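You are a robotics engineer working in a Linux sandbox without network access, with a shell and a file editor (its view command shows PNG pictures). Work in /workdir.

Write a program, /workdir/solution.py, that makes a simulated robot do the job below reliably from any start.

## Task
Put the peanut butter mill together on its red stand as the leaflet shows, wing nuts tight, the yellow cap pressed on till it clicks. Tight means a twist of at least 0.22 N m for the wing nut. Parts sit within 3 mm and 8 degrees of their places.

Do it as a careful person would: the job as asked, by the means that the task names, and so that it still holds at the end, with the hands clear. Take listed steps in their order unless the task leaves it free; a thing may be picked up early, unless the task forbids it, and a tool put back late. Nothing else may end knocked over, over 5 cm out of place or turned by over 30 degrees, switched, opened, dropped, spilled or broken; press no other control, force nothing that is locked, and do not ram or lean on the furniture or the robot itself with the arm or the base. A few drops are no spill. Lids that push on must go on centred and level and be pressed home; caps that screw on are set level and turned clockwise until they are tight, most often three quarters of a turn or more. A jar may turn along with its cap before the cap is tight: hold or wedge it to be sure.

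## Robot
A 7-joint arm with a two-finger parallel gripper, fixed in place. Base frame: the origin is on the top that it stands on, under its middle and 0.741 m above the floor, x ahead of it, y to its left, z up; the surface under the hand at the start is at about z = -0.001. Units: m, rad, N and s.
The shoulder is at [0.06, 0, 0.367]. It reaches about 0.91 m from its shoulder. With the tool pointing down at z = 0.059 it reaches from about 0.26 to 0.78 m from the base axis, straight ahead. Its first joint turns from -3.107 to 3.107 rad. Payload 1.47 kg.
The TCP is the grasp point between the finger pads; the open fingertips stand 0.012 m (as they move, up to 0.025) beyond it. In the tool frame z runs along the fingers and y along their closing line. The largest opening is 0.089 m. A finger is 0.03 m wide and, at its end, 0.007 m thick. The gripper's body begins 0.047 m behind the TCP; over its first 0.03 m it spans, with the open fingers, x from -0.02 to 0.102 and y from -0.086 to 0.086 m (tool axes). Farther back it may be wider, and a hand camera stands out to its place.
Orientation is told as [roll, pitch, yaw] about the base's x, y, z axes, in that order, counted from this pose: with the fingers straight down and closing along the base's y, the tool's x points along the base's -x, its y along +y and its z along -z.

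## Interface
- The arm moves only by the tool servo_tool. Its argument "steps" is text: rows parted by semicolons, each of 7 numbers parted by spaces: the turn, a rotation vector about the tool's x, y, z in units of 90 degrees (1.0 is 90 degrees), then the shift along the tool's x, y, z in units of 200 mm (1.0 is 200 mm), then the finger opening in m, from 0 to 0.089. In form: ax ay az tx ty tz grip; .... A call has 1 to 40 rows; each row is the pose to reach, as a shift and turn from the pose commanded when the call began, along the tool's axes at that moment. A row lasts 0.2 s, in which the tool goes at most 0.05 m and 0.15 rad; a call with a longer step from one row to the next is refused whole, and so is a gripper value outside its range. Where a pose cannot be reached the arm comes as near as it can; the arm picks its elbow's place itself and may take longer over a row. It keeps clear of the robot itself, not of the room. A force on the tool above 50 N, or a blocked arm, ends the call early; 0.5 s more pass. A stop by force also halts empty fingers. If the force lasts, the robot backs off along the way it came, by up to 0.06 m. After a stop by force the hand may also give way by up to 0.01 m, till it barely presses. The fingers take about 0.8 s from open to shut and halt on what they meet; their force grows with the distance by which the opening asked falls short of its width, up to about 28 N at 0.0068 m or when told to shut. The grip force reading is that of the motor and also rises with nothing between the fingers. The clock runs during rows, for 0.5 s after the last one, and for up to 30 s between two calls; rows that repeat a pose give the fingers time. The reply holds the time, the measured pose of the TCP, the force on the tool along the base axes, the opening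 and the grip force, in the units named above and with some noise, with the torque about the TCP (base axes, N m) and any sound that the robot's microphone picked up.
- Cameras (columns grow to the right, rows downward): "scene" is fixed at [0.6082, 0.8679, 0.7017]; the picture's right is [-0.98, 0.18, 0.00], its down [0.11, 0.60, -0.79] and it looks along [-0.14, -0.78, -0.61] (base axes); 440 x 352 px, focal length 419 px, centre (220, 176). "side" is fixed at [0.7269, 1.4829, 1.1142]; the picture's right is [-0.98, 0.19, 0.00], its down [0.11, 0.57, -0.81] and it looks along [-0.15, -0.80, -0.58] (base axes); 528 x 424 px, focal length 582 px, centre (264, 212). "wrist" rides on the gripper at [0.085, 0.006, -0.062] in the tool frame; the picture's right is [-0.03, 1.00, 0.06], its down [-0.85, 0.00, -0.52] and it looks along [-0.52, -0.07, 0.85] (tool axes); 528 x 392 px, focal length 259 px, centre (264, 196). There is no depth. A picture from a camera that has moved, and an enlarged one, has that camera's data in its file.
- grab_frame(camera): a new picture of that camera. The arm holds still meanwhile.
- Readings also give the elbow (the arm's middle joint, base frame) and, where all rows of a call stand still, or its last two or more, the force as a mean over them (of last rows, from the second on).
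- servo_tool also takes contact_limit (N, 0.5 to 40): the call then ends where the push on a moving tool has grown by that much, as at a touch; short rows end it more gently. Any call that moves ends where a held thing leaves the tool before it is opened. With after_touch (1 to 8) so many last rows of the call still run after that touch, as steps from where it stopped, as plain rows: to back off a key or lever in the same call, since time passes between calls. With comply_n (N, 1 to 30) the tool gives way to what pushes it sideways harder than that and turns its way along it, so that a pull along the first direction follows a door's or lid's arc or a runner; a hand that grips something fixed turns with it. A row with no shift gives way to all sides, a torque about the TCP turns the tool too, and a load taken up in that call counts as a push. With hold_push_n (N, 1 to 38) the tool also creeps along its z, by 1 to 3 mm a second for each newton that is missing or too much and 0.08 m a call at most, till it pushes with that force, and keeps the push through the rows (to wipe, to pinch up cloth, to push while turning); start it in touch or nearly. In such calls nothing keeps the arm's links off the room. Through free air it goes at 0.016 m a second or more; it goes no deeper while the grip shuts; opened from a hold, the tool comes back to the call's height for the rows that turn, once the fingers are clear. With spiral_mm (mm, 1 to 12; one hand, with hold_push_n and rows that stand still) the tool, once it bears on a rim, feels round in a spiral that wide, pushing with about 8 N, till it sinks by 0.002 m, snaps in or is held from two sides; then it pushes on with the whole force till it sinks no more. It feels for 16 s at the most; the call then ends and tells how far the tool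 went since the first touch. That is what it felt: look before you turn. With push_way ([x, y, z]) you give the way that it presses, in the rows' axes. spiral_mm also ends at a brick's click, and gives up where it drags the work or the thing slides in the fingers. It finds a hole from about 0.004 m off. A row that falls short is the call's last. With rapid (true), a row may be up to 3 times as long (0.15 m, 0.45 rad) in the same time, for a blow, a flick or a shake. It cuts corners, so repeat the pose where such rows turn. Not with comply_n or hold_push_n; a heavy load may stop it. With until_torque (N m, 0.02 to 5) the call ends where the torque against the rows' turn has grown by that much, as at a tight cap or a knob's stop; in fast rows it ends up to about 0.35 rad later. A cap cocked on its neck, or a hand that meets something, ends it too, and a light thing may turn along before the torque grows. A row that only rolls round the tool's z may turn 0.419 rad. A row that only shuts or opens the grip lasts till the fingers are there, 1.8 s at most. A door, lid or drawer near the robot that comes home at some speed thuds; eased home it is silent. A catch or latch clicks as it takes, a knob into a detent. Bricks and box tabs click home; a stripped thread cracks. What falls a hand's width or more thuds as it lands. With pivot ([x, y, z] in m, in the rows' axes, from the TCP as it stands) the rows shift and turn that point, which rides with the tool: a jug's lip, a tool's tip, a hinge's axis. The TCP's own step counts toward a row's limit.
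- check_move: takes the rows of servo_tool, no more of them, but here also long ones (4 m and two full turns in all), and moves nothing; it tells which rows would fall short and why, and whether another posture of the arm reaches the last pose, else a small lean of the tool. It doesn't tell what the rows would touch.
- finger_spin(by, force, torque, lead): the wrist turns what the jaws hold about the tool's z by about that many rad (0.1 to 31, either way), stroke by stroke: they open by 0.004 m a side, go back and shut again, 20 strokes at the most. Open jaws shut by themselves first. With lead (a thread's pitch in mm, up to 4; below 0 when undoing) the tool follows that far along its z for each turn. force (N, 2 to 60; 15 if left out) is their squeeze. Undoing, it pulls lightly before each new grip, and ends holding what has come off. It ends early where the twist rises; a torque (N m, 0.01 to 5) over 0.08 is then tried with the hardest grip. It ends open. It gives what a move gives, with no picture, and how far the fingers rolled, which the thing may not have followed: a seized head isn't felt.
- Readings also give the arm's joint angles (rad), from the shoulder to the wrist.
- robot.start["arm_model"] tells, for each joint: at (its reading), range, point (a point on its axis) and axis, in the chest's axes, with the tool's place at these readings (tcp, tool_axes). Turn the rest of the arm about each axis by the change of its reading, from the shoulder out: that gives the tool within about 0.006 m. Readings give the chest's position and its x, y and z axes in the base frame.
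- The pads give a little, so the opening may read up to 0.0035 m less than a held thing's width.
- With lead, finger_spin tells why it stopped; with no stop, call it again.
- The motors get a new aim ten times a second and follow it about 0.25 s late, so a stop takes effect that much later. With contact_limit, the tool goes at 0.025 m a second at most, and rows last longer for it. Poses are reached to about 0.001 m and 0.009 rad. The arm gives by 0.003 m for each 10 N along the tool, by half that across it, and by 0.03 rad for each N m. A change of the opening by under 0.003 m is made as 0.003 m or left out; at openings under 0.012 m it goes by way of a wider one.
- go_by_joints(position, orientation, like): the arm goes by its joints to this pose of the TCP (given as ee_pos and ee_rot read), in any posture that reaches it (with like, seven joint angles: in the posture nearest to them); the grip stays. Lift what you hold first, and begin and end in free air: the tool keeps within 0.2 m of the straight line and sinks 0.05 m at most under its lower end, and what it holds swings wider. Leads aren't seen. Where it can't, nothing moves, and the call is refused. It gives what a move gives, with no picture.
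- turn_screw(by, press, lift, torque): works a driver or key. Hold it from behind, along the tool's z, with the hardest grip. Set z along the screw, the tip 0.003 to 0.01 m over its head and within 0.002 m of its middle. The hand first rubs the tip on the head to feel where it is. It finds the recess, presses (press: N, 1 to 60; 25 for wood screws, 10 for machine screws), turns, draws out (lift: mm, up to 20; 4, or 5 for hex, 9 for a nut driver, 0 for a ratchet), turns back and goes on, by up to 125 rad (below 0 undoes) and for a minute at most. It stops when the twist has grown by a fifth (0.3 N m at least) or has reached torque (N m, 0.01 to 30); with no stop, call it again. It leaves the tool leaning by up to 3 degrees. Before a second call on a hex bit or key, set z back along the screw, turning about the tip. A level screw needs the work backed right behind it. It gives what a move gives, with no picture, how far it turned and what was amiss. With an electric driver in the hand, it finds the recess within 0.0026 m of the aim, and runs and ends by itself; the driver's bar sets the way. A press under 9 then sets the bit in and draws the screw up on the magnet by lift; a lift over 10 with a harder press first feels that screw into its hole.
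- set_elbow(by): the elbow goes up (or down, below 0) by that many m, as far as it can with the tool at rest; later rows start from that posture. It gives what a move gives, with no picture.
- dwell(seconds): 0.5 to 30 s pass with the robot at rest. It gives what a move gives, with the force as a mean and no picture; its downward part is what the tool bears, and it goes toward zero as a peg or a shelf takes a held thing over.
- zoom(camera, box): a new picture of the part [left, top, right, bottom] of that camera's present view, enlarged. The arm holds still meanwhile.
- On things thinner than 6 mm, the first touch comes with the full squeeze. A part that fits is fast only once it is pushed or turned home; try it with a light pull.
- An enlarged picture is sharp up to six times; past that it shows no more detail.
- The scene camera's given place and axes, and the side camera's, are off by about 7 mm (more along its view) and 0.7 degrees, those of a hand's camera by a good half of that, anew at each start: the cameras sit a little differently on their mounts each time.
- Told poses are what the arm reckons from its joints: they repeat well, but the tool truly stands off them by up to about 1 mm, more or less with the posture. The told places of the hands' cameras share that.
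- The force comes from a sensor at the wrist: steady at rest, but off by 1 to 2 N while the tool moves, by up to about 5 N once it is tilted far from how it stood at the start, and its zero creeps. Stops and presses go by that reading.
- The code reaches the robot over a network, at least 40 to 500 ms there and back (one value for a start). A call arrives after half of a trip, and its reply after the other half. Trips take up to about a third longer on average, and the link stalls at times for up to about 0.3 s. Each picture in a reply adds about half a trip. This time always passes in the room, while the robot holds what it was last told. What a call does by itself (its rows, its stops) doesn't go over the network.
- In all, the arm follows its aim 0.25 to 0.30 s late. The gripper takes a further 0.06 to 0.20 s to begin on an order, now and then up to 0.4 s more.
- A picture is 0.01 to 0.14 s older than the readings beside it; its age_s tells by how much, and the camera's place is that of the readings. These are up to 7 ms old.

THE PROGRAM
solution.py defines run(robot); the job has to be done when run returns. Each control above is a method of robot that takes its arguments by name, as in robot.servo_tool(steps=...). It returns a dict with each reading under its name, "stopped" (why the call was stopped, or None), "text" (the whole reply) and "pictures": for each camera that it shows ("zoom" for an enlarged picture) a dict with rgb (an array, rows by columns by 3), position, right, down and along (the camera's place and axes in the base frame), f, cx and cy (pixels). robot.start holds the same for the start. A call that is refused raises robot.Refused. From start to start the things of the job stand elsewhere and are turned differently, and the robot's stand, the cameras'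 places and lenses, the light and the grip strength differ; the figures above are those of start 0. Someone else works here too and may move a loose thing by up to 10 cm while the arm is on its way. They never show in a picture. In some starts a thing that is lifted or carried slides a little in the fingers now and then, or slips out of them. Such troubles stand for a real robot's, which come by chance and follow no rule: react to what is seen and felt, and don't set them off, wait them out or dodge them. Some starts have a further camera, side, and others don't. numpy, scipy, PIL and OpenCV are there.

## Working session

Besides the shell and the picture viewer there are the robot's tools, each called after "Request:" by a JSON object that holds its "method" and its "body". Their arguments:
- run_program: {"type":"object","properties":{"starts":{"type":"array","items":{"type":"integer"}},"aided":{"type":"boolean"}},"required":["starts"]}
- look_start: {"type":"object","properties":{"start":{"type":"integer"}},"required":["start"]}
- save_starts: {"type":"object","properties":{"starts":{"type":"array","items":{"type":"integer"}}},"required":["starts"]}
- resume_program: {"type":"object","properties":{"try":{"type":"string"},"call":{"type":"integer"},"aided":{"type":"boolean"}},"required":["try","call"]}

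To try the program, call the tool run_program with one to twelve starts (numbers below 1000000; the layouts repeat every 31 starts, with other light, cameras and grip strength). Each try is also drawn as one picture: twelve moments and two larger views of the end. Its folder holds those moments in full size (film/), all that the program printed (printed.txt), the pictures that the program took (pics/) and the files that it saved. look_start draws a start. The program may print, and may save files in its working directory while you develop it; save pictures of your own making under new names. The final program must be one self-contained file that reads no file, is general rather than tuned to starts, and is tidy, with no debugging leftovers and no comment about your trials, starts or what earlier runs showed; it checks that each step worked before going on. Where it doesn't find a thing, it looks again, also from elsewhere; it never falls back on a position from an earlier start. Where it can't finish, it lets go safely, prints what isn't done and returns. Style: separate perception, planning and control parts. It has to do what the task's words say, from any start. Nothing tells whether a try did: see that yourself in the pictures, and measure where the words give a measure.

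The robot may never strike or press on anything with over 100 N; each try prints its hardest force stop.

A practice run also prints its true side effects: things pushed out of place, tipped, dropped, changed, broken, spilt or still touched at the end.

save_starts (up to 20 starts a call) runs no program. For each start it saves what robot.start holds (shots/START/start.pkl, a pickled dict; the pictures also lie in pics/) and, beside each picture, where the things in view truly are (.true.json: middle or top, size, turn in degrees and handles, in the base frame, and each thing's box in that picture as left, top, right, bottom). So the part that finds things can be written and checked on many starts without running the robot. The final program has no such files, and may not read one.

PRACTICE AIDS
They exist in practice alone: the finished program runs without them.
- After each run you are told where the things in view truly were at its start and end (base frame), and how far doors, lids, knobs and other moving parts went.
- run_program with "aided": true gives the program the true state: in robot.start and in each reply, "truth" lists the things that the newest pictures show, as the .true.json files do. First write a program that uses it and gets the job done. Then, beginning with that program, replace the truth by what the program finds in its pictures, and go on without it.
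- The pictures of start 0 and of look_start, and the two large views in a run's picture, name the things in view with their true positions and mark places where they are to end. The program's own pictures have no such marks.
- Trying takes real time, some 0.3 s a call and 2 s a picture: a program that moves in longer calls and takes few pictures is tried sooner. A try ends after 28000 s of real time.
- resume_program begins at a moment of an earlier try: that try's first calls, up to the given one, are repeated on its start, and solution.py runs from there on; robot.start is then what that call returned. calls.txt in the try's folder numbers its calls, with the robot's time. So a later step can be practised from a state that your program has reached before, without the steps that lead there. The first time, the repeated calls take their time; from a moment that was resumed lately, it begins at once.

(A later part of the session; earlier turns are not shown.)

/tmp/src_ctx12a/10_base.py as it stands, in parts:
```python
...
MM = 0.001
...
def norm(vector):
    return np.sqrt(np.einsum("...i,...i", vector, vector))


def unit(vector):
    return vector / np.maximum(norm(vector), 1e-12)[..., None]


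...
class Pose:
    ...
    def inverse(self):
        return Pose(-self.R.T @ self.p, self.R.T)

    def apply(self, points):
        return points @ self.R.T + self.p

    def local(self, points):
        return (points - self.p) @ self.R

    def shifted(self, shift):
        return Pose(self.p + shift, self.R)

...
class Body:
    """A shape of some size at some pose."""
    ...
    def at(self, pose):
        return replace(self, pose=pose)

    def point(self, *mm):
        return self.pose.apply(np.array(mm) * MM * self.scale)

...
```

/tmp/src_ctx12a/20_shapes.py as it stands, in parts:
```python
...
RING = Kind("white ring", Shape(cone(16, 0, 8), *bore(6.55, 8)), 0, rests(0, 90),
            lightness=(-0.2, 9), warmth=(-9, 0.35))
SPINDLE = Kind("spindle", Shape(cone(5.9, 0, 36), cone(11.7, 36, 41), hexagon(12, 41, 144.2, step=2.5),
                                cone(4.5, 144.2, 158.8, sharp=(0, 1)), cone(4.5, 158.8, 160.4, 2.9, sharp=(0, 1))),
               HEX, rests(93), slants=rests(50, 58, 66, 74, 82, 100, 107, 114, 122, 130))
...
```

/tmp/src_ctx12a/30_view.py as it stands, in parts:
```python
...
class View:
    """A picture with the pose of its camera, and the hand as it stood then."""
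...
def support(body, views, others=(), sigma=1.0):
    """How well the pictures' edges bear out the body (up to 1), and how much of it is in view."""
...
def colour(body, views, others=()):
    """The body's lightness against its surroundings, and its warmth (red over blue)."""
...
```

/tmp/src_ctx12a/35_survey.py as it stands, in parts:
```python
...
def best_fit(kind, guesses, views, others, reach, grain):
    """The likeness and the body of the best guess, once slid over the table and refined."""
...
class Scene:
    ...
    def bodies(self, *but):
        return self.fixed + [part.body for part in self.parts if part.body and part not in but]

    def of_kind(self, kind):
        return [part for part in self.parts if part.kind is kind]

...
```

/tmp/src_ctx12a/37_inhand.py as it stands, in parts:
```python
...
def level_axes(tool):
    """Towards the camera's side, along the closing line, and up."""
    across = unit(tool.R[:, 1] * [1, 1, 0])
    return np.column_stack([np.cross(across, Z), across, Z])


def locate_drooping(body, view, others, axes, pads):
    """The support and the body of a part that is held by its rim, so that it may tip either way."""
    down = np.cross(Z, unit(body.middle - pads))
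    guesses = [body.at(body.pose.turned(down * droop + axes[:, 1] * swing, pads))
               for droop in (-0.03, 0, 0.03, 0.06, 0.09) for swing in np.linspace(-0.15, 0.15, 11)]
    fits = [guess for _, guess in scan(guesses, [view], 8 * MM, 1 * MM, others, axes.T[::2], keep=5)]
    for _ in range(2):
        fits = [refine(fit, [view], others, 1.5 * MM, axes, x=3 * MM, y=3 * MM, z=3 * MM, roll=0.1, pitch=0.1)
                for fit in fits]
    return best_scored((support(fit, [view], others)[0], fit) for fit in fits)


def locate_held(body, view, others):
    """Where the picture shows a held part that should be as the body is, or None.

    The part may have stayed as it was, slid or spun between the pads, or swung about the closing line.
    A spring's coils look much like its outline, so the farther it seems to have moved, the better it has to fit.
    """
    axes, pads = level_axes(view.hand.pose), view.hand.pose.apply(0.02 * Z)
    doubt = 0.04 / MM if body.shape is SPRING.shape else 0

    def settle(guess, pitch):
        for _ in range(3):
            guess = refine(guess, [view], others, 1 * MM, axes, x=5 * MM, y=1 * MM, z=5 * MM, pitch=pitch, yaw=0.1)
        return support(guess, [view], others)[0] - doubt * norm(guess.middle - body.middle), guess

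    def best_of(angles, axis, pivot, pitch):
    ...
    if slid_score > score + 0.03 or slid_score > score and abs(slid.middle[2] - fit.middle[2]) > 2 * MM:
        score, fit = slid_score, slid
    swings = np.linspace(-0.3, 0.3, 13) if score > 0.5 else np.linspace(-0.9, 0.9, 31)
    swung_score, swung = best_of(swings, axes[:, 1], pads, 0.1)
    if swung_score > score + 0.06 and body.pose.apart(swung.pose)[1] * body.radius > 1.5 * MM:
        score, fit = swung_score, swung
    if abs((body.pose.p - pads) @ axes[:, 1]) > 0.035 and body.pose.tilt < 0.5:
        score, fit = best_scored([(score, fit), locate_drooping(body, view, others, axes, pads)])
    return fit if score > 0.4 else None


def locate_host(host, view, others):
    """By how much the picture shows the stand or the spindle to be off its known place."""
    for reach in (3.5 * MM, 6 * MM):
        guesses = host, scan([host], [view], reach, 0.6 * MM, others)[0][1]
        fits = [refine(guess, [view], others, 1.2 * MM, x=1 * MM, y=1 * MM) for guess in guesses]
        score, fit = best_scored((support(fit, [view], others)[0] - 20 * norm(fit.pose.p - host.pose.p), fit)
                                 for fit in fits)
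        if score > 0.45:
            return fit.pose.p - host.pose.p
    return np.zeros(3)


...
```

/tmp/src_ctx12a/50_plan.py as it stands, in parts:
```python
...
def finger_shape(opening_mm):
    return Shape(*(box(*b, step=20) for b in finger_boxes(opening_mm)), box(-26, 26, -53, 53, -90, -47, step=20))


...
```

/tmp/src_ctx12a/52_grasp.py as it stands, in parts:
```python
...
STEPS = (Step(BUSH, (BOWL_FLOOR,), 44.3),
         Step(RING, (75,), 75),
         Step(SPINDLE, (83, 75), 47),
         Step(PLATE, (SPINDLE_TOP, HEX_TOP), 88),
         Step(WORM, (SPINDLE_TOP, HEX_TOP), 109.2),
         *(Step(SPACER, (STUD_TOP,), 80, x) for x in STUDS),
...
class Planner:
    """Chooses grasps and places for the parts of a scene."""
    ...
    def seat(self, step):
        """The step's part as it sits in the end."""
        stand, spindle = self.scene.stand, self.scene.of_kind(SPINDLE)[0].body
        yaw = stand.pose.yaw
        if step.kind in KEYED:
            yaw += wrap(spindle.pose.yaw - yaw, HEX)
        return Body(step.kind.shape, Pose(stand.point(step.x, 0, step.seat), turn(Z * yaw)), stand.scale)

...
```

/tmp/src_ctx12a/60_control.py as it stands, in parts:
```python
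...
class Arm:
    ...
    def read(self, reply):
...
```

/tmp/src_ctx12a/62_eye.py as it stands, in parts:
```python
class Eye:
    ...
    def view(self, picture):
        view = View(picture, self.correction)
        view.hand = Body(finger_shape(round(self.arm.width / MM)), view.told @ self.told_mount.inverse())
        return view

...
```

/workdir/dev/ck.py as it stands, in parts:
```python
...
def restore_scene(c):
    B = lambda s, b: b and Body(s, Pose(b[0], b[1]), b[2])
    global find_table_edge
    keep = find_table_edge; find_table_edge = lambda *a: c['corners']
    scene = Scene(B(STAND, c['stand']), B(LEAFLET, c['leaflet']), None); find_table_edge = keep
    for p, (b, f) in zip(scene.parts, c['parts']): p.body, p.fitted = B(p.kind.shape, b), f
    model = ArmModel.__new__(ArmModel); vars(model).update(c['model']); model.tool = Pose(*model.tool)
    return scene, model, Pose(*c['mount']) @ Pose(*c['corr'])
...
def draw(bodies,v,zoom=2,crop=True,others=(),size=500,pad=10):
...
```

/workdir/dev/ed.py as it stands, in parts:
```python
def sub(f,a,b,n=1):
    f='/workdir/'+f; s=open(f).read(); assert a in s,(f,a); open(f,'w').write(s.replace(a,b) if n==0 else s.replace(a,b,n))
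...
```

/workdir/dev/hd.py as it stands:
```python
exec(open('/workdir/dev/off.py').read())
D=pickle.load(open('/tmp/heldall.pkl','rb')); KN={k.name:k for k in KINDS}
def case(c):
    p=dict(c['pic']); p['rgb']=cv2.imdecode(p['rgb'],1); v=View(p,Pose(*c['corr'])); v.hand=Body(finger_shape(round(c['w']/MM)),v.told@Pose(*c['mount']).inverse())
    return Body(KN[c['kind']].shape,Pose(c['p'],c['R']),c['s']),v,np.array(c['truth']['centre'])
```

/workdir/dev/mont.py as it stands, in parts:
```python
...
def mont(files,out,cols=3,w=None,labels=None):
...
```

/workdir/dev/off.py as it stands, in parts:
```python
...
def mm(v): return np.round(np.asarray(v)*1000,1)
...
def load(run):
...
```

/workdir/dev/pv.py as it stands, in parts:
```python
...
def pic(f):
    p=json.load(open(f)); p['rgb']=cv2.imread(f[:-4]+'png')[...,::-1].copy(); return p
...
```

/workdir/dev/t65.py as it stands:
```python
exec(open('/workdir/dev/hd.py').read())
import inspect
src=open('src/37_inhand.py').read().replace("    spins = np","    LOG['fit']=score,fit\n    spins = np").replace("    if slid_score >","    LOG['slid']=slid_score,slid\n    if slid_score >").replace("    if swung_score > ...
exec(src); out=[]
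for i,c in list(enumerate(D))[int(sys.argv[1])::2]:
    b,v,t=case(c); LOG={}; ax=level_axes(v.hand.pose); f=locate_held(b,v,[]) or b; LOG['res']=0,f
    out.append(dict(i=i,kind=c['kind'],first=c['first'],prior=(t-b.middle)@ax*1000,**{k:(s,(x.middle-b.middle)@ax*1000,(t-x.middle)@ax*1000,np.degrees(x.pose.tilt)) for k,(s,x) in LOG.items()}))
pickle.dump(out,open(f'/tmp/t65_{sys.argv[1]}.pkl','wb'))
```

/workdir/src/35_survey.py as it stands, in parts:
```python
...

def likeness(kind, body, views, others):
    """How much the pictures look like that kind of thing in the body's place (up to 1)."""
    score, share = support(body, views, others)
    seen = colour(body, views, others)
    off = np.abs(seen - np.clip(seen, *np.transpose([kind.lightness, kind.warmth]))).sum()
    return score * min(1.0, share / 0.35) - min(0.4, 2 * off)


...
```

```bash
cd /workdir; (python3 dev/t65.py 0 & python3 dev/t65.py 1; wait); python3 - <<'EOF'
import pickle,numpy as np
np.set_printoptions(precision=1,suppress=True)
R=sorted(pickle.load(open('/tmp/t65_0.pkl','rb'))+pickle.load(open('/tmp/t65_1.pkl','rb')),key=lambda r:r['i'])
for r in R:
    if r['first'] and np.linalg.norm(r['prior'])>2.6: print(r['i'],r['kind'][:12].ljust(12),'true',r['prior'],'res',r['res'][1],round(r['res'][3],1),'fit %.2f slid %.2f swung %.2f'%(r['fit'][0],r['slid'][0],r['swung'][0]))
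print('--- rises')
for r in R:
    if r['first'] and r['res'][1][2]>1.5: print(r['i'],r['kind'][:12].ljust(12),'true',r['prior'],'res',r['res'][1],round(r['res'][3],1),'fit %.2f slid %.2f swung %.2f'%(r['fit'][0],r['slid'][0],r['swung'][0]))
EOF
```

```text
40 toothed plat true [ 0.8 -0.  -5.3] res [ 0.4  0.1 -5.7] 0.2 fit 0.32 slid 0.69 swung 0.69
41 feed worm    true [ 2.  -0.3 -1.9] res [ 4.9  0.2 -5.9] 90.0 fit 0.52 slid 0.79 swung 0.80
42 feed worm    true [ 3.8 -0.7  0. ] res [ 0.9 -0.4  0. ] 0.2 fit 0.76 slid 0.77 swung 0.77
43 feed worm    true [-0.7 -0.4 -3.9] res [ 1.6 -0.1 -5.2] 0.2 fit 0.26 slid 0.68 swung 0.70
47 upper plate  true [-5.3  0.8 -3.2] res [-5.5  0.4 -3.3] 41.1 fit 0.16 slid 0.31 swung 0.53
48 upper plate  true [-0.2 -0.5 -6. ] res [ 1.  -0.6  3.2] 0.3 fit 0.34 slid 0.52 swung 0.53
49 upper plate  true [-5.1  0.3 -7.3] res [-5.1  0.3 -7.3] 28.9 fit 0.18 slid 0.24 swung 0.54
50 upper plate  true [-4.9  1.  -1. ] res [-4.9  0.1 -1.2] 39.9 fit 0.12 slid 0.30 swung 0.46
70 hopper       true [-0.8 -1.9  2.1] res [-1.3 -2.4  2.6] 2.7 fit 0.48 slid 0.89 swung 0.90
85 upper plate  true [-1.4 -0.1 -2.4] res [-0.9  0.6 -2.9] 4.7 fit 0.46 slid 0.65 swung 0.82
99 hopper       true [-2.1 -1.6 -1.7] res [-2.3 -1.9 -1.9] 5.7 fit 0.25 slid 0.44 swung 0.52
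107 black spacer true [-1.3  0.4  2.6] res [-0.8 -0.1  2.1] 0.4 fit 0.77 slid 0.81 swung 0.81
110 blue spring  true [-0.5  0.3  3.4] res [-1.1 -0.3  2.6] 0.0 fit 0.34 slid 0.53 swung 0.54
130 blue spring  true [-4.  -0.4  2.7] res [ 0.5 -0.1 -1.4] 0.1 fit 0.65 slid 0.69 swung 0.71
169 blue spring  true [-5.6 -0.6  4.1] res [0.4 0.3 0. ] 0.2 fit 0.69 slid 0.66 swung 0.73
173 wing nut     true [-1.9 -0.  -3.1] res [-2.2 -0.4 -2.9] 30.5 fit 0.29 slid 0.31 swung 0.85
175 wing nut     true [-1.5 -0.4 -3.4] res [-0.8 -0.4 -2.3] 39.8 fit 0.21 slid 0.25 swung 0.50
176 wing nut     true [ 2.4 -0.4 -1.5] res [ 1.7 -0.2 -1.6] 120.2 fit 0.50 slid 0.53 swung 0.63
177 wing nut     true [-2.3 -0.8 -4.2] res [0. 0. 0.] 0.1 fit 0.17 slid 0.27 swung 0.40
180 wing nut     true [ 6.5 -0.3 -2.8] res [ 5.  -0.2 -2.3] 121.0 fit 0.43 slid 0.58 swung 0.68
183 spindle      true [-1.3 -0.1 -2.8] res [ 0.2 -0.3 -3.9] 0.2 fit 0.61 slid 0.77 swung 0.77
186 black spacer true [ 0.  -0.5  2.9] res [-0.5  0.5  2.4] 0.2 fit 0.24 slid 0.87 swung 0.87
193 upper plate  true [ -0.7   0.7 -14.2] res [ 1.   0.2 -2.2] 14.4 fit 0.37 slid 0.52 swung 0.57
301 toothed plat true [ 1.1  0.3 -3.9] res [ 1.1  0.2 -3.6] 0.2 fit 0.55 slid 0.78 swung 0.79
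313 wing nut     true [-1.6 -0.3  3.1] res [-2.2  0.1  2.9] 93.9 fit 0.73 slid 0.76 swung 0.77
333 hopper       true [-2.7 -0.7 -2.7] res [-3.  -1.1 -1.9] 5.3 fit 0.26 slid 0.42 swung 0.47
371 feed worm    true [-1.3  0.3 -3.3] res [-1.7 -0.  -3.2] 1.0 fit 0.56 slid 0.70 swung 0.88
400 wing nut     true [-4.6  0.1  4.5] res [-4.6  0.8  4.4] 9.8 fit 0.57 slid 0.81 swung 0.81
404 wing nut     true [-8.5  0.2  7.3] res [-8.8  0.4  7.2] 17.6 fit 0.43 slid 0.81 swung 0.81
409 wing nut     true [-5.8  0.1  4.9] res [-5.3  0.6  4.8] 5.2 fit 0.53 slid 0.82 swung 0.82
413 wing nut     true [-8.4  0.6  7.6] res [-7.9  0.4  7.1] 17.8 fit 0.43 slid 0.82 swung 0.81
417 wing nut     true [-6.8  0.8  6.5] res [-6.3  0.3  6.1] 19.6 fit 0.47 slid 0.81 swung 0.81
422 wing nut     true [-6.5  0.5  4.8] res [-5.5  0.4  4.8] 22.6 fit 0.56 slid 0.82 swung 0.82
427 wing nut     true [-7.7  0.5  6.5] res [-7.7  0.9  6.4] 31.7 fit 0.52 slid 0.82 swung 0.82
428 wing nut     true [ -0.5  -0.8 -20.8] res [-0.1 -0.1  0. ] 0.2 fit 0.78 slid 0.78 swung 0.78
431 wing nut     true [-8.1  0.7  7.2] res [-8.2  0.9  7.2] 16.9 fit 0.42 slid 0.81 swung 0.80
434 wing nut     true [-8.2  0.8  6.5] res [-7.6  1.   6.8] 16.7 fit 0.42 slid 0.83 swung 0.83
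539 toothed plat true [-0.1  0.  -4.2] res [-0.   0.2 -4.2] 0.2 fit 0.51 slid 0.78 swung 0.84
548 wing nut     true [-6.6  0.6 -0.8] res [-6.7  0.3 -1.4] 22.7 fit 0.21 slid 0.35 swung 0.88
587 toothed plat true [-0.3 -0.1 -6.1] res [ 0.  -0.1 -6.2] 0.1 fit 0.34 slid 0.82 swung 0.82
591 toothed plat true [-0.6 -0.5 -4.3] res [-0.1 -0.1 -4.5] 0.0 fit 0.40 slid 0.82 swung 0.82
599 toothed plat true [-1.6 -0.4 -4. ] res [ 3.1 -0.5 -7.5] 0.3 fit 0.23 slid 0.43 swung 0.46
611 wing nut     true [-2.  -1.2  1.5] res [ 0.4 -1.1  0. ] 0.1 fit 0.83 slid 0.82 swung 0.82
612 hopper       true [-1.8 -1.  -5.6] res [-0.1 -1.1 -6.6] 1.4 fit 0.11 slid 0.42 swung 0.43
626 upper plate  true [ 1.1  0.5 -6.2] res [ 0.9  0.1 -8.3] 0.2 fit 0.41 slid 0.66 swung 0.70
631 hopper       true [-2.1 -2.6  2.3] res [-3.7 -2.1  4.1] 6.2 fit 0.37 slid 0.52 swung 0.54
632 hopper       true [ 5.  -2.9 -8.3] res [ 3.8 -1.8 -6.2] 3.4 fit 0.45 slid 0.61 swung 0.61
728 hopper       true [-3.   1.   1.1] res [-3.2  0.9  1.7] 4.1 fit 0.43 slid 0.71 swung 0.91
744 hopper       true [-1.4 -2.5  2.1] res [-2.8 -1.6  2.2] 3.0 fit 0.56 slid 0.63 swung 0.63
761 hopper       true [-2.2  1.4  2.2] res [-3.9  1.6  2.4] 8.4 fit 0.25 slid 0.59 swung 0.60
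778 hopper       true [-3.7  1.3  1.5] res [-3.6  1.2  1.3] 3.9 fit 0.33 slid 0.54 swung 0.57
795 hopper       true [-3.1 -1.1  1.8] res [-3.3 -0.9  2.2] 2.9 fit 0.40 slid 0.51 swung 0.69
911 brass bush   true [ 0.4 -0.3 -2.7] res [-1.9 -0.   0. ] 0.3 fit 0.88 slid 0.91 swung 0.91
918 upper plate  true [-0.8 -0.  -2.5] res [-0.2  0.1 -2. ] 3.0 fit 0.59 slid 0.70 swung 0.80
923 hopper       true [-1.3 -1.9  1.2] res [-1.3 -1.3  3.3] 0.4 fit 0.56 slid 0.89 swung 0.89
931 toothed plat true [ 0.3 -0.1 -3.1] res [-0.2  0.1 -2.9] 0.3 fit 0.56 slid 0.76 swung 0.75
960 hopper       true [-2.3 -2.2  2.9] res [-2.8 -1.2  3.4] 3.3 fit 0.45 slid 0.82 swung 0.76
964 hopper       true [ 1.6 -2.3 -1.1] res [ 1.  -1.4  0.1] 4.1 fit 0.68 slid 0.66 swung 0.68
975 upper plate  true [ 0.5  0.2 -5.8] res [ 0.4 -0.3 -5.6] 0.1 fit 0.41 slid 0.70 swung 0.70
1051 feed worm    true [ 0.7  0.5 -5.5] res [-0.9  0.6 -4.4] 0.3 fit 0.10 slid 0.82 swung 0.81
1054 upper plate  true [-0.9  0.7 -5.2] res [-0.3  0.2 -5.1] 0.1 fit 0.35 slid 0.77 swung 0.78
1075 hopper       true [-1.8 -0.9 -2.9] res [-2.8 -1.2 -2.4] 5.4 fit 0.24 slid 0.43 swung 0.48
--- rises
48 upper plate  true [-0.2 -0.5 -6. ] res [ 1.  -0.6  3.2] 0.3 fit 0.34 slid 0.52 swung 0.53
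70 hopper       true [-0.8 -1.9  2.1] res [-1.3 -2.4  2.6] 2.7 fit 0.48 slid 0.89 swung 0.90
107 black spacer true [-1.3  0.4  2.6] res [-0.8 -0.1  2.1] 0.4 fit 0.77 slid 0.81 swung 0.81
110 blue spring  true [-0.5  0.3  3.4] res [-1.1 -0.3  2.6] 0.0 fit 0.34 slid 0.53 swung 0.54
186 black spacer true [ 0.  -0.5  2.9] res [-0.5  0.5  2.4] 0.2 fit 0.24 slid 0.87 swung 0.87
313 wing nut     true [-1.6 -0.3  3.1] res [-2.2  0.1  2.9] 93.9 fit 0.73 slid 0.76 swung 0.77
400 wing nut     true [-4.6  0.1  4.5] res [-4.6  0.8  4.4] 9.8 fit 0.57 slid 0.81 swung 0.81
404 wing nut     true [-8.5  0.2  7.3] res [-8.8  0.4  7.2] 17.6 fit 0.43 slid 0.81 swung 0.81
409 wing nut     true [-5.8  0.1  4.9] res [-5.3  0.6  4.8] 5.2 fit 0.53 slid 0.82 swung 0.82
413 wing nut     true [-8.4  0.6  7.6] res [-7.9  0.4  7.1] 17.8 fit 0.43 slid 0.82 swung 0.81
417 wing nut     true [-6.8  0.8  6.5] res [-6.3  0.3  6.1] 19.6 fit 0.47 slid 0.81 swung 0.81
422 wing nut     true [-6.5  0.5  4.8] res [-5.5  0.4  4.8] 22.6 fit 0.56 slid 0.82 swung 0.82
427 wing nut     true [-7.7  0.5  6.5] res [-7.7  0.9  6.4] 31.7 fit 0.52 slid 0.82 swung 0.82
431 wing nut     true [-8.1  0.7  7.2] res [-8.2  0.9  7.2] 16.9 fit 0.42 slid 0.81 swung 0.80
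434 wing nut     true [-8.2  0.8  6.5] res [-7.6  1.   6.8] 16.7 fit 0.42 slid 0.83 swung 0.83
441 black spacer true [-0.8  1.2  1.7] res [-1.   1.2  1.8] 0.3 fit 0.70 slid 0.75 swung 0.75
443 blue spring  true [-1.7 -0.1  1.2] res [-0.6 -0.2  2.1] 10.2 fit 0.45 slid 0.41 swung 0.53
448 hopper       true [-0.7  1.1  1.1] res [-0.6  0.9  1.6] 0.1 fit 0.63 slid 0.86 swung 0.87
451 yellow cap   true [-1.8  0.3  1.3] res [-1.7  0.4  1.9] 0.3 fit 0.66 slid 0.77 swung 0.77
537 spindle      true [ 0.1 -0.6  0.5] res [-1.9 -0.4  3.2] 0.3 fit 0.68 slid 0.72 swung 0.71
559 feed worm    true [ 1.3  0.3 -0.1] res [3.3 0.  4.6] 3.6 fit 0.71 slid 0.75 swung 0.86
575 spindle      true [-0.5 -0.3  0.3] res [ 1.9 -0.2  3.1] 1.4 fit 0.40 slid 0.48 swung 0.55
631 hopper       true [-2.1 -2.6  2.3] res [-3.7 -2.1  4.1] 6.2 fit 0.37 slid 0.52 swung 0.54
699 yellow cap   true [ 0.  -0.1  2.3] res [-0.6  0.4  2.3] 0.2 fit 0.71 slid 0.81 swung 0.82
728 hopper       true [-3.   1.   1.1] res [-3.2  0.9  1.7] 4.1 fit 0.43 slid 0.71 swung 0.91
744 hopper       true [-1.4 -2.5  2.1] res [-2.8 -1.6  2.2] 3.0 fit 0.56 slid 0.63 swung 0.63
761 hopper       true [-2.2  1.4  2.2] res [-3.9  1.6  2.4] 8.4 fit 0.25 slid 0.59 swung 0.60
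768 spindle      true [ 0.7 -0.2  0.1] res [-0.9 -0.1  3.2] 0.2 fit 0.73 slid 0.78 swung 0.78
784 spindle      true [ 0.2 -0.2  0.1] res [-1.9 -0.   3.1] 0.1 fit 0.70 slid 0.75 swung 0.76
795 hopper       true [-3.1 -1.1  1.8] res [-3.3 -0.9  2.2] 2.9 fit 0.40 slid 0.51 swung 0.69
923 hopper       true [-1.3 -1.9  1.2] res [-1.3 -1.3  3.3] 0.4 fit 0.56 slid 0.89 swung 0.89
960 hopper       true [-2.3 -2.2  2.9] res [-2.8 -1.2  3.4] 3.3 fit 0.45 slid 0.82 swung 0.76
970 spindle      true [-1.4  0.   1. ] res [-2.2  0.   3.9] 0.1 fit 0.65 slid 0.74 swung 0.74
982 crank        true [ 0.9  0.4 -0.8] res [1.5 1.3 1.6] 0.4 fit 0.52 slid 0.71 swung 0.74
```

```bash
cd /workdir; rm -rf /tmp/src_ctx13a; cp -r src /tmp/src_ctx13a; cat dev/ed.py; python3 - <<'EOF'
exec(open('dev/ed.py').read())
f='src/37_inhand.py'; s=open(f).read()
a=s.index("def locate_drooping"); b=s.index("def locate_host")
t=s[a:b].replace("body, view, others","body, views, others").replace("[view]","views").replace("level_axes(view.hand.pose), view.hand.pose.apply","level_axes(views[0].hand.pose), views[0].hand.pose.apply")
t=t.replace("def locate_held(",'''def likeliest_depth(fit, body, eye, axes, pads):
    """Pictures hardly tell how far off the slender spindle is: moves its fit along the line of sight.

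    It is likelier to have slid down from where the body is than to have risen or gone across the pads.
    """
    shifts = np.outer(np.linspace(-0.012, 0.012, 97), unit(fit.point(0, 0, 20) - eye))
    across, _, up = ((fit.pose.apply(body.pose.local(pads)) - pads + shifts) @ axes / MM).T
    return fit.at(fit.pose.shifted(shifts[np.argmin(across ** 2 + np.where(up > 0, up ** 2, -0.5 * up))]))


def locate_held(''').replace("    return fit if score > 0.4 else None","    if body.shape is SPINDLE.shape:\n        fit = likeliest_depth(fit, body, views[0].pose.p, axes, pads)\n    return fit if score > 0.4 else None")
open(f,'w').write(s[:a]+t+s[b:])
EOF
head -12 dev/off.py
cat > dev/t72.py <<'EOF'
exec(open('/workdir/dev/hd.py').read())
S=pickle.load(open('/tmp/sp.pkl','rb')); ims=[]
for c,c2 in S[int(sys.argv[1])::2]:
    b,v,t=case(c); _,v2,_=case(c2); ax=level_axes(v.hand.pose); s=f"{c['run']:13s}"
    for vv in [v],[v,v2]:
        s+=' |'
        for dz in (0,3,6):
            g=b.at(b.pose.shifted(dz*MM*Z)); f=locate_held(g,vv,[]) or g
            e=(f.pose.p-b.pose.p)@ax*1000; s+=' %5.1f %4.1f,'%(e[0],e[2])
    print(s,flush=True)
EOF
(python3 dev/t72.py 0 > /tmp/a0.txt & python3 dev/t72.py 1 > /tmp/a1.txt; wait); cat /tmp/a0.txt /tmp/a1.txt
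```

```text
def sub(f,a,b,n=1):
    f='/workdir/'+f; s=open(f).read(); assert a in s,(f,a); open(f,'w').write(s.replace(a,b) if n==0 else s.replace(a,b,n))
def between_(f,a,b,new):
    """replace from marker a up to (not including) marker b (None = end)"""
    f='/workdir/'+f; s=open(f).read(); i=s.index(a); j=len(s) if b is None else s.index(b,i+1); open(f,'w').write(s[:i]+new+s[j:])
import glob,pickle,sys,time,os
for _f in sorted(glob.glob('/workdir/src/*.py')): exec(compile(open(_f).read(),_f,'exec'))
sys.path.insert(0,'/workdir/dev'); from mont import mont
np.set_printoptions(precision=2,suppress=True,linewidth=220)
def mm(v): return np.round(np.asarray(v)*1000,1)
def rundir(r): return r if os.path.isdir(str(r)) else glob.glob('/workdir/runs/%03d_*'%int(r))[0]
def load(run):
    out=[]
    with open(rundir(run)+'/rec.pkl','rb') as f:
        while True:
            try: n,kw,r=pickle.load(f)
            except EOFError: break
019_start44   |   0.2  0.0,  -0.4  1.5,  -0.5  4.3, |   0.7  0.2,  -0.5  2.3,  -0.4  2.3,
019_start56   |   0.3  0.2,  -0.4  1.6,  -0.0  1.0, |   0.1  0.0,  -0.5  2.1,  -0.4  1.2,
025_start51   |  -0.1  0.0,  -0.5  1.2,  -0.5  1.0, |  -0.3  0.0,  -0.4  0.0,  -0.4  0.2,
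025_start62   |  -0.2  0.0,  -0.4  0.7,  -0.5  0.8, |  -0.2  0.0,   1.7 -2.4,  -0.5  0.5,
025_start79   |  -0.1  0.1,   0.2  3.2,  -0.5  5.6, |  -0.3 -0.0,  -0.5  0.9,   1.3 -1.4,
028_start62   |  -0.5 -2.6,  -0.5  0.7,  -0.5  1.2, |  -0.5 -2.6,  -0.6  1.0, -11.3  8.0,
028_start65   |   0.1  0.0,  -0.5  1.7,  -5.0  6.2, |  -0.1  0.0,  -0.5  0.7,  -0.5  0.9,
028_start67   |   0.3  0.2,  -0.5  1.7,  -0.5  1.8, |   0.4  0.2,  -0.4  1.8,  -0.5  1.6,
030_start64   |  -0.5 -0.2,  -0.5 -0.4,   1.8 -2.6, |  -0.5  0.0,  -0.5 -0.1,  -0.4 -0.1,
030_start69   |  -0.1  0.0,  -0.5  1.2,  -0.5  0.9, |  -0.2  0.0,  -0.5  0.5,  -0.5  0.7,
030_start71   |  -0.1  0.0,  -0.5  0.9,  -0.5  0.9, |  -0.0  0.0,  -0.6  1.3,  -0.5  1.1,
031_start73   |   0.2  0.2,  -0.5  1.9,  -0.5  1.8, |   0.3  0.2,  -0.5  2.3,  -0.5  1.9,
032_start75   |  -0.1  0.0,  -0.5  1.3,  -0.5  5.6, |  -0.0  0.0,  -0.5  1.1,   1.9 -1.4,
032_start77   |  -0.4  0.0,  -0.4  3.0,  -0.5  0.2, |  -0.5  0.0,  -0.5  0.1,  -0.4 -0.1,
032_start80   |  -0.1  0.0,  -0.4  0.8,  -0.5  0.9, |   0.1  0.0,  -0.5  1.2,  -0.5  1.3,
033_start83   |  -0.2  0.0,  -0.4  0.4,  -0.4  0.4, |  -0.1  0.0,  -0.5  0.7,  -0.5  0.3,
033_start85   |   0.0  0.0,  -0.5  1.3,  -0.4  1.1, |  -0.1  0.0,  -0.5  1.3,  -0.5  0.7,
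034_start87   |  -0.0  0.0,   0.1  3.0,  -0.4  4.5, |   0.1  0.0,  -0.5  1.2,  -0.4  1.3,
034_start89   |   0.4  0.2,  -0.4  1.7,  -0.4  1.7, |   0.4  0.2,  -0.4  1.9,  -0.4  1.6,
034_start91   |  -0.5  0.0,  -0.1 -0.6,  -0.6  0.3, |  -0.5 -0.7,  -0.5 -0.5,  -0.6 -0.3,
035_start113  |  -0.5 -0.4,  -0.5 -0.4,  -0.5 -0.2, |  -0.4 -0.4,  -0.5 -0.5,  -0.4 -0.6,
035_start115  |   0.3  0.2,  -0.6  2.5,  -0.6  2.9, |   0.2  0.0,  -0.6  2.3,  -0.6  1.9,
035_start118  |   0.4  0.2,  -0.4  1.9,  -0.5  4.7, |   0.2  0.2,  -0.4  2.3,  -0.4  1.4,
037_start106  |  -0.4  0.0,  -0.5  1.4,  -0.4  5.1, |  -0.2  0.0,  -0.5  0.5,  -0.5  0.7,
037_start149  |   0.4  0.2,  -0.5  1.9,  -0.5  3.2, |   0.3  0.2,  -0.5  2.1,  -0.4  1.4,
040_start209  |   0.0 -0.0,  -0.5  1.4,  -0.5  1.4, |  -0.2  0.0,  -0.5  1.9,  -0.5  0.8,
041_start147  |  -0.1 -0.0,  -0.5  1.2,  -0.5  0.9, |  -0.4  0.0,  -0.5  0.4,  -0.5  0.5,
041_start151  |  -0.3  0.0,  -0.5  1.0,  -0.5  0.5, |  -0.4  0.0,  -0.5  0.2,  -0.4  0.2,
041_start153  |   0.0  0.0,  -0.4  1.2,  -0.5  1.1, |  -0.0  0.0,  -0.5  0.9,  -0.5  0.9,
044_start316  |  -0.2  0.0,  -0.5  2.8,  -0.4  0.7, |  -0.1  0.0,  -0.4  0.6,  -0.5 -0.0,
019_start48   |  -0.5  0.0,   0.1  3.0,  -0.5  0.2, |  -0.2  0.0,  -0.5  0.4,  -0.5  0.4,
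019_start61   |   0.2  0.2,  -0.4  1.9,  -0.5  2.0, |   0.5  0.2,  -0.5  2.2,  -0.5  2.1,
025_start53   |   0.4  0.2,  -0.5  1.9,  -0.6  2.3, |   0.2  0.0,  -0.5  1.4,  -0.6  2.0,
025_start67   |  -0.3  0.0,  -0.4  2.1,  -0.4  0.2, |  -0.3  0.0,  -0.4 -0.2,  -0.5 -0.1,
025_start92   |  -0.1  0.0,  -0.4  1.5,  -0.5  1.0, |   0.1  0.0,  -0.4  0.2,  -0.5  0.3,
028_start63   |  -0.4  0.0,   0.0  3.2,  -0.4  0.3, |  -0.3  0.0,  -0.5  0.1,  -0.5  0.2,
028_start66   |   0.3  0.2,  -0.5  1.5,  -0.4  4.7, |   0.0  0.0,  -0.4  1.9,  -0.5  1.1,
028_start92   |   0.2  0.0,  -0.5  1.7,  -0.5  1.6, |   0.1  0.0,  -0.5  2.3,  -0.5  1.3,
030_start68   |  -0.3  0.0,  -8.1  5.4,  -9.3  7.5, |  -0.5  0.0,  -0.4 -0.2,  -0.5 -0.2,
030_start70   |  -0.0  0.0,  -0.5  1.4,  -0.5  1.6, |  -0.1  0.0,  -0.6  1.4,  -0.5  0.9,
030_start72   |   0.2  0.0,  -0.5  1.5,  -0.5  3.3, |   0.0  0.0,  -0.4  0.6,  -0.5  0.7,
031_start74   |  -0.4 -1.1,  -0.4 -0.8,  -0.4  4.7, |  -0.5 -0.2,   1.6 -3.2,   1.8 -3.1,
032_start76   |  -0.1  0.0,  -0.5  1.2,  -0.5  1.3, |   0.1  0.0,  -0.5  2.1,  -0.5  0.9,
032_start78   |  -0.1  0.0,  -0.5  1.0,  -0.5  0.9, |   0.0  0.0,  -0.4  0.9,  -0.5  1.1,
032_start81   |  -0.0 -0.0,   0.1  3.0,  -0.4  4.6, |  -0.0 -0.0,  -0.5  1.9,  -0.4  0.6,
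033_start84   |  -1.4 -0.2,  -1.3  0.2,   0.8  3.4, |   0.1  0.1,   0.7  3.0,   1.0  3.7,
034_start86   |   0.3  0.2,  -0.4  1.9,  -0.4  6.0, |   0.1  0.0,  -0.5  1.5,  -0.5  1.5,
034_start88   |   0.4  0.1,  -0.6  2.8,  -0.6  3.1, |   0.4  0.1,  -0.6  2.5,  -0.7  3.1,
034_start90   |  -0.4  0.0,  -0.5  1.9,  -0.5  4.1, |  -0.2  0.0,  -0.5  0.5,  -0.4  0.8,
035_start108  |   0.2  0.2,  -0.5  1.9,  -0.5  2.0, |   0.2  0.2,  -0.5  2.1,  -0.5  1.3,
035_start114  |  -0.2  0.0,  -0.4  1.5,  -0.4  1.9, |  -0.2  0.0,  -0.5  0.6,  -0.5  0.5,
035_start116  |  -0.2  0.0,  -0.4  0.8,  -0.4  0.5, |  -0.4  0.0,  -0.4 -0.1,  -0.4 -0.1,
037_start102  |  -0.3  0.0,  -0.4  0.3,  -0.5  0.4, |  -0.2  0.0,  -0.5  0.4,  -0.5  0.5,
037_start112  |  -0.1 -0.1,  -0.5  1.7,  -0.5  0.4, |  -0.2  0.0,  -0.4  0.4,  -0.5  0.7,
040_start206  |   0.1  0.0,  -0.5  1.2,  -0.5  1.2, |   0.2  0.0,  -0.5  1.5,  -0.4  1.0,
040_start210  |  -0.4 -0.4,  -0.5 -0.3,  -0.5 -0.4, |  -0.4  0.0,  -0.4 -0.1,  -0.5  0.1,
041_start150  |  -0.1  0.0,  -0.6  1.6,  -0.7  1.8, |  -0.2  0.0,  -0.7  1.6,  -0.6  1.4,
041_start152  |   0.2  0.0,  -0.4  1.5,  -0.9  1.9, |   0.1  0.0,  -0.4  1.7,  -0.4  1.3,
041_start154  |   0.0  0.0,  -0.5  1.2,  -0.5  1.4, |   0.1  0.0,  -0.5  1.7,  -0.4  1.1,
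```

```bash
cd /workdir; cp /tmp/src_ctx13a/37_inhand.py src/37_inhand.py; python3 - <<'EOF'
exec(open('dev/ed.py').read())
f='src/37_inhand.py'
sub(f,"def locate_held(",'''def at_likeliest_depth(fit, body, view, axes, pads):
    """Moves a fit along the line of sight, since a picture hardly tells how far off the slender spindle is.

    It is likelier to have slid down from where the body is than to have risen or gone across the pads.
    """
    shifts = np.outer(np.linspace(-0.012, 0.012, 97), unit(fit.point(0, 0, 20) - view.pose.p))
    across, _, up = ((fit.pose.apply(body.pose.local(pads)) - pads + shifts) @ axes / MM).T
    return fit.at(fit.pose.shifted(shifts[np.argmin(across ** 2 + np.where(up > 0, up ** 2, -0.5 * up))]))


def locate_held(''')
sub(f,"    return fit if score > 0.4 else None","    if body.shape is SPINDLE.shape and body.pose.tilt < 0.5:\n        fit = at_likeliest_depth(fit, body, view, axes, pads)\n    return fit if score > 0.4 else None")
EOF
grep -n "^RING\|^BUSH" -A2 src/20_shapes.py
cat > dev/t73.py <<'EOF'
exec(open('/workdir/dev/pv.py').read()); exec(open('/workdir/dev/hd.py').read().split('\n',1)[1]); exec(open('dev/ck.py').read())
S=pickle.load(open('/tmp/sp.pkl','rb')); out=[]
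for c,c2 in S:
    b,v,t=case(c2); scene,model,mount=restore_scene(pickle.load(open(f"runs/{c['run']}/ck_2.pkl",'rb'))); ring=scene.of_kind(RING)[0]
    s,f=best_fit(RING,[ring.body],[v],scene.bodies(ring,*scene.of_kind(SPINDLE))+[b],0.016,1*MM); ax=level_axes(v.hand.pose)
    out.append('%.2f %s'%(s,mm((f.pose.p-scene.stand.pose.p)@ax)[:2]))
print(' | '.join(out))
c=pickle.load(open('/tmp/ck496.pkl','rb')); scene,model,mount=restore_scene(c); corr=Pose(*c['corr']); tm=Pose(*c['mount']); pl=Planner(model,scene,mount); ims=[]
for s in STEPS[:2]: scene.of_kind(s.kind)[0].body=pl.seat(s)
ring=scene.of_kind(RING)[0]
for f in sorted(glob.glob('runs/060_start496/pics/???_zoom.json')):
    v=View(pic(f),corr); v.hand=Body(finger_shape(10),v.told@tm.inverse())
    d=v.hand.pose.p-scene.stand.point(0,0,47)
    if norm(d[:2])<.005 and abs(d[2]-.176)<.012 and v.f>1200:
        b=Body(SPINDLE.shape,Pose(v.hand.pose.p-.1242*Z),scene.scale); o=scene.bodies(ring,*scene.of_kind(SPINDLE))+[b]
        s,g=best_fit(RING,[ring.body],[v],o,0.016,1*MM); print(f[-13:],round(s,2),np.round(support(g,[v],o),2),colour(g,[v],o),mm((g.pose.p-scene.stand.pose.p)@level_axes(v.hand.pose))); ims.append(draw([g],v,1,False,o))
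mont(ims[:15],'/tmp/m496.png',5,340)
EOF
python3 dev/t73.py
```

```text
92:BUSH = Kind("brass bush", Shape(cone(10, 0, 21.7), cone(16, 21.7, 30.7), *bore(6.2, 30.7)),
93-            0, rests(0, 74.5, 180), warmth=(0.3, 9))
94:RING = Kind("white ring", Shape(cone(16, 0, 8), *bore(6.55, 8)), 0, rests(0, 90),
95-            lightness=(-0.2, 9), warmth=(-9, 0.35))
96-SPINDLE = Kind("spindle", Shape(cone(5.9, 0, 36), cone(11.7, 36, 41), hexagon(12, 41, 144.2, step=2.5),
0.88 [-0.3 -0.5] | 0.91 [-0.3  0. ] | 0.87 [-0.5  0. ] | 0.85 [ 1.2 -0.4] | 0.90 [-1.   0.7] | 0.92 [-0.2 -0.2] | 0.92 [-1.1 -0.4] | 0.91 [-1.   0.2] | 0.92 [ 0.3 -0.2] | 0.94 [0.1 0.3] | 0.91 [-0.6  0.1] | 0.90 [-0.2 -0.4] | 0.88 [-0.1 -0.2] | 0.91 [-0.9 -1.8] | 0.92 [-0.9  0.3] | 0.94 [-0.  -0.2] | 0.83 [-0.5 -0.7] | 0.92 [0.4 0.1] | 0.91 [-0.1  0.6] | 0.88 [-0.2 -0.7] | 0.90 [0.  0.1] | 0.89 [-0.6 -0.3] | 0.91 [-0.9 -0.5] | 0.90 [-0.3  0.3] | 0.94 [-1.2  0.3] | 0.85 [ 0.7 -0.7] | 0.89 [-1.  -0.2] | 0.93 [-0.3  0.1] | 0.93 [-0.6 -0.5] | 0.92 [ 0.1 -0.4] | 0.93 [-0.3  0. ] | 0.79 [-0.2  1.8] | 0.91 [-1.1  0.6] | 0.90 [-0.2 -0.4] | 0.91 [-0.  -1.9] | 0.89 [ 0.2 -0. ] | 0.93 [-1.   0.3] | 0.90 [0.  0.1] | 0.89 [-0.4  0.3] | 0.91 [0.2 0.4] | 0.89 [ 0.1 -0.8] | 0.91 [ 0.3 -0. ] | 0.89 [0.  0.5] | 0.92 [-0.9 -0.8] | 0.93 [-0.3  0.8] | 0.89 [-0.6 -0.3] | 0.87 [-1.   0.1] | 0.93 [-0.6  0.9] | 0.92 [0.2 0.6] | 0.89 [0.  0.2] | 0.92 [-0.3  0.3] | 0.86 [ 0.3 -0.2] | 0.90 [-0.7  0.8] | 0.90 [ 0.2 -0.6] | 0.90 [-0.3  0.4] | 0.91 [-0.5 -0.8] | 0.90 [ 0.2 -0.1] | 0.85 [ 0.1 -0.3] | 0.90 [-0.7  0.1]
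121_zoom.json 0.91 [0.91 0.84] [0.43 0.2 ] [ 0.2  0.5 73.5]
197_zoom.json 0.92 [0.92 0.77] [0.55 0.25] [ 6.   1.5 73.5]
271_zoom.json 0.9 [0.9  0.68] [0.63 0.23] [ 8.8  1.4 73.5]
```

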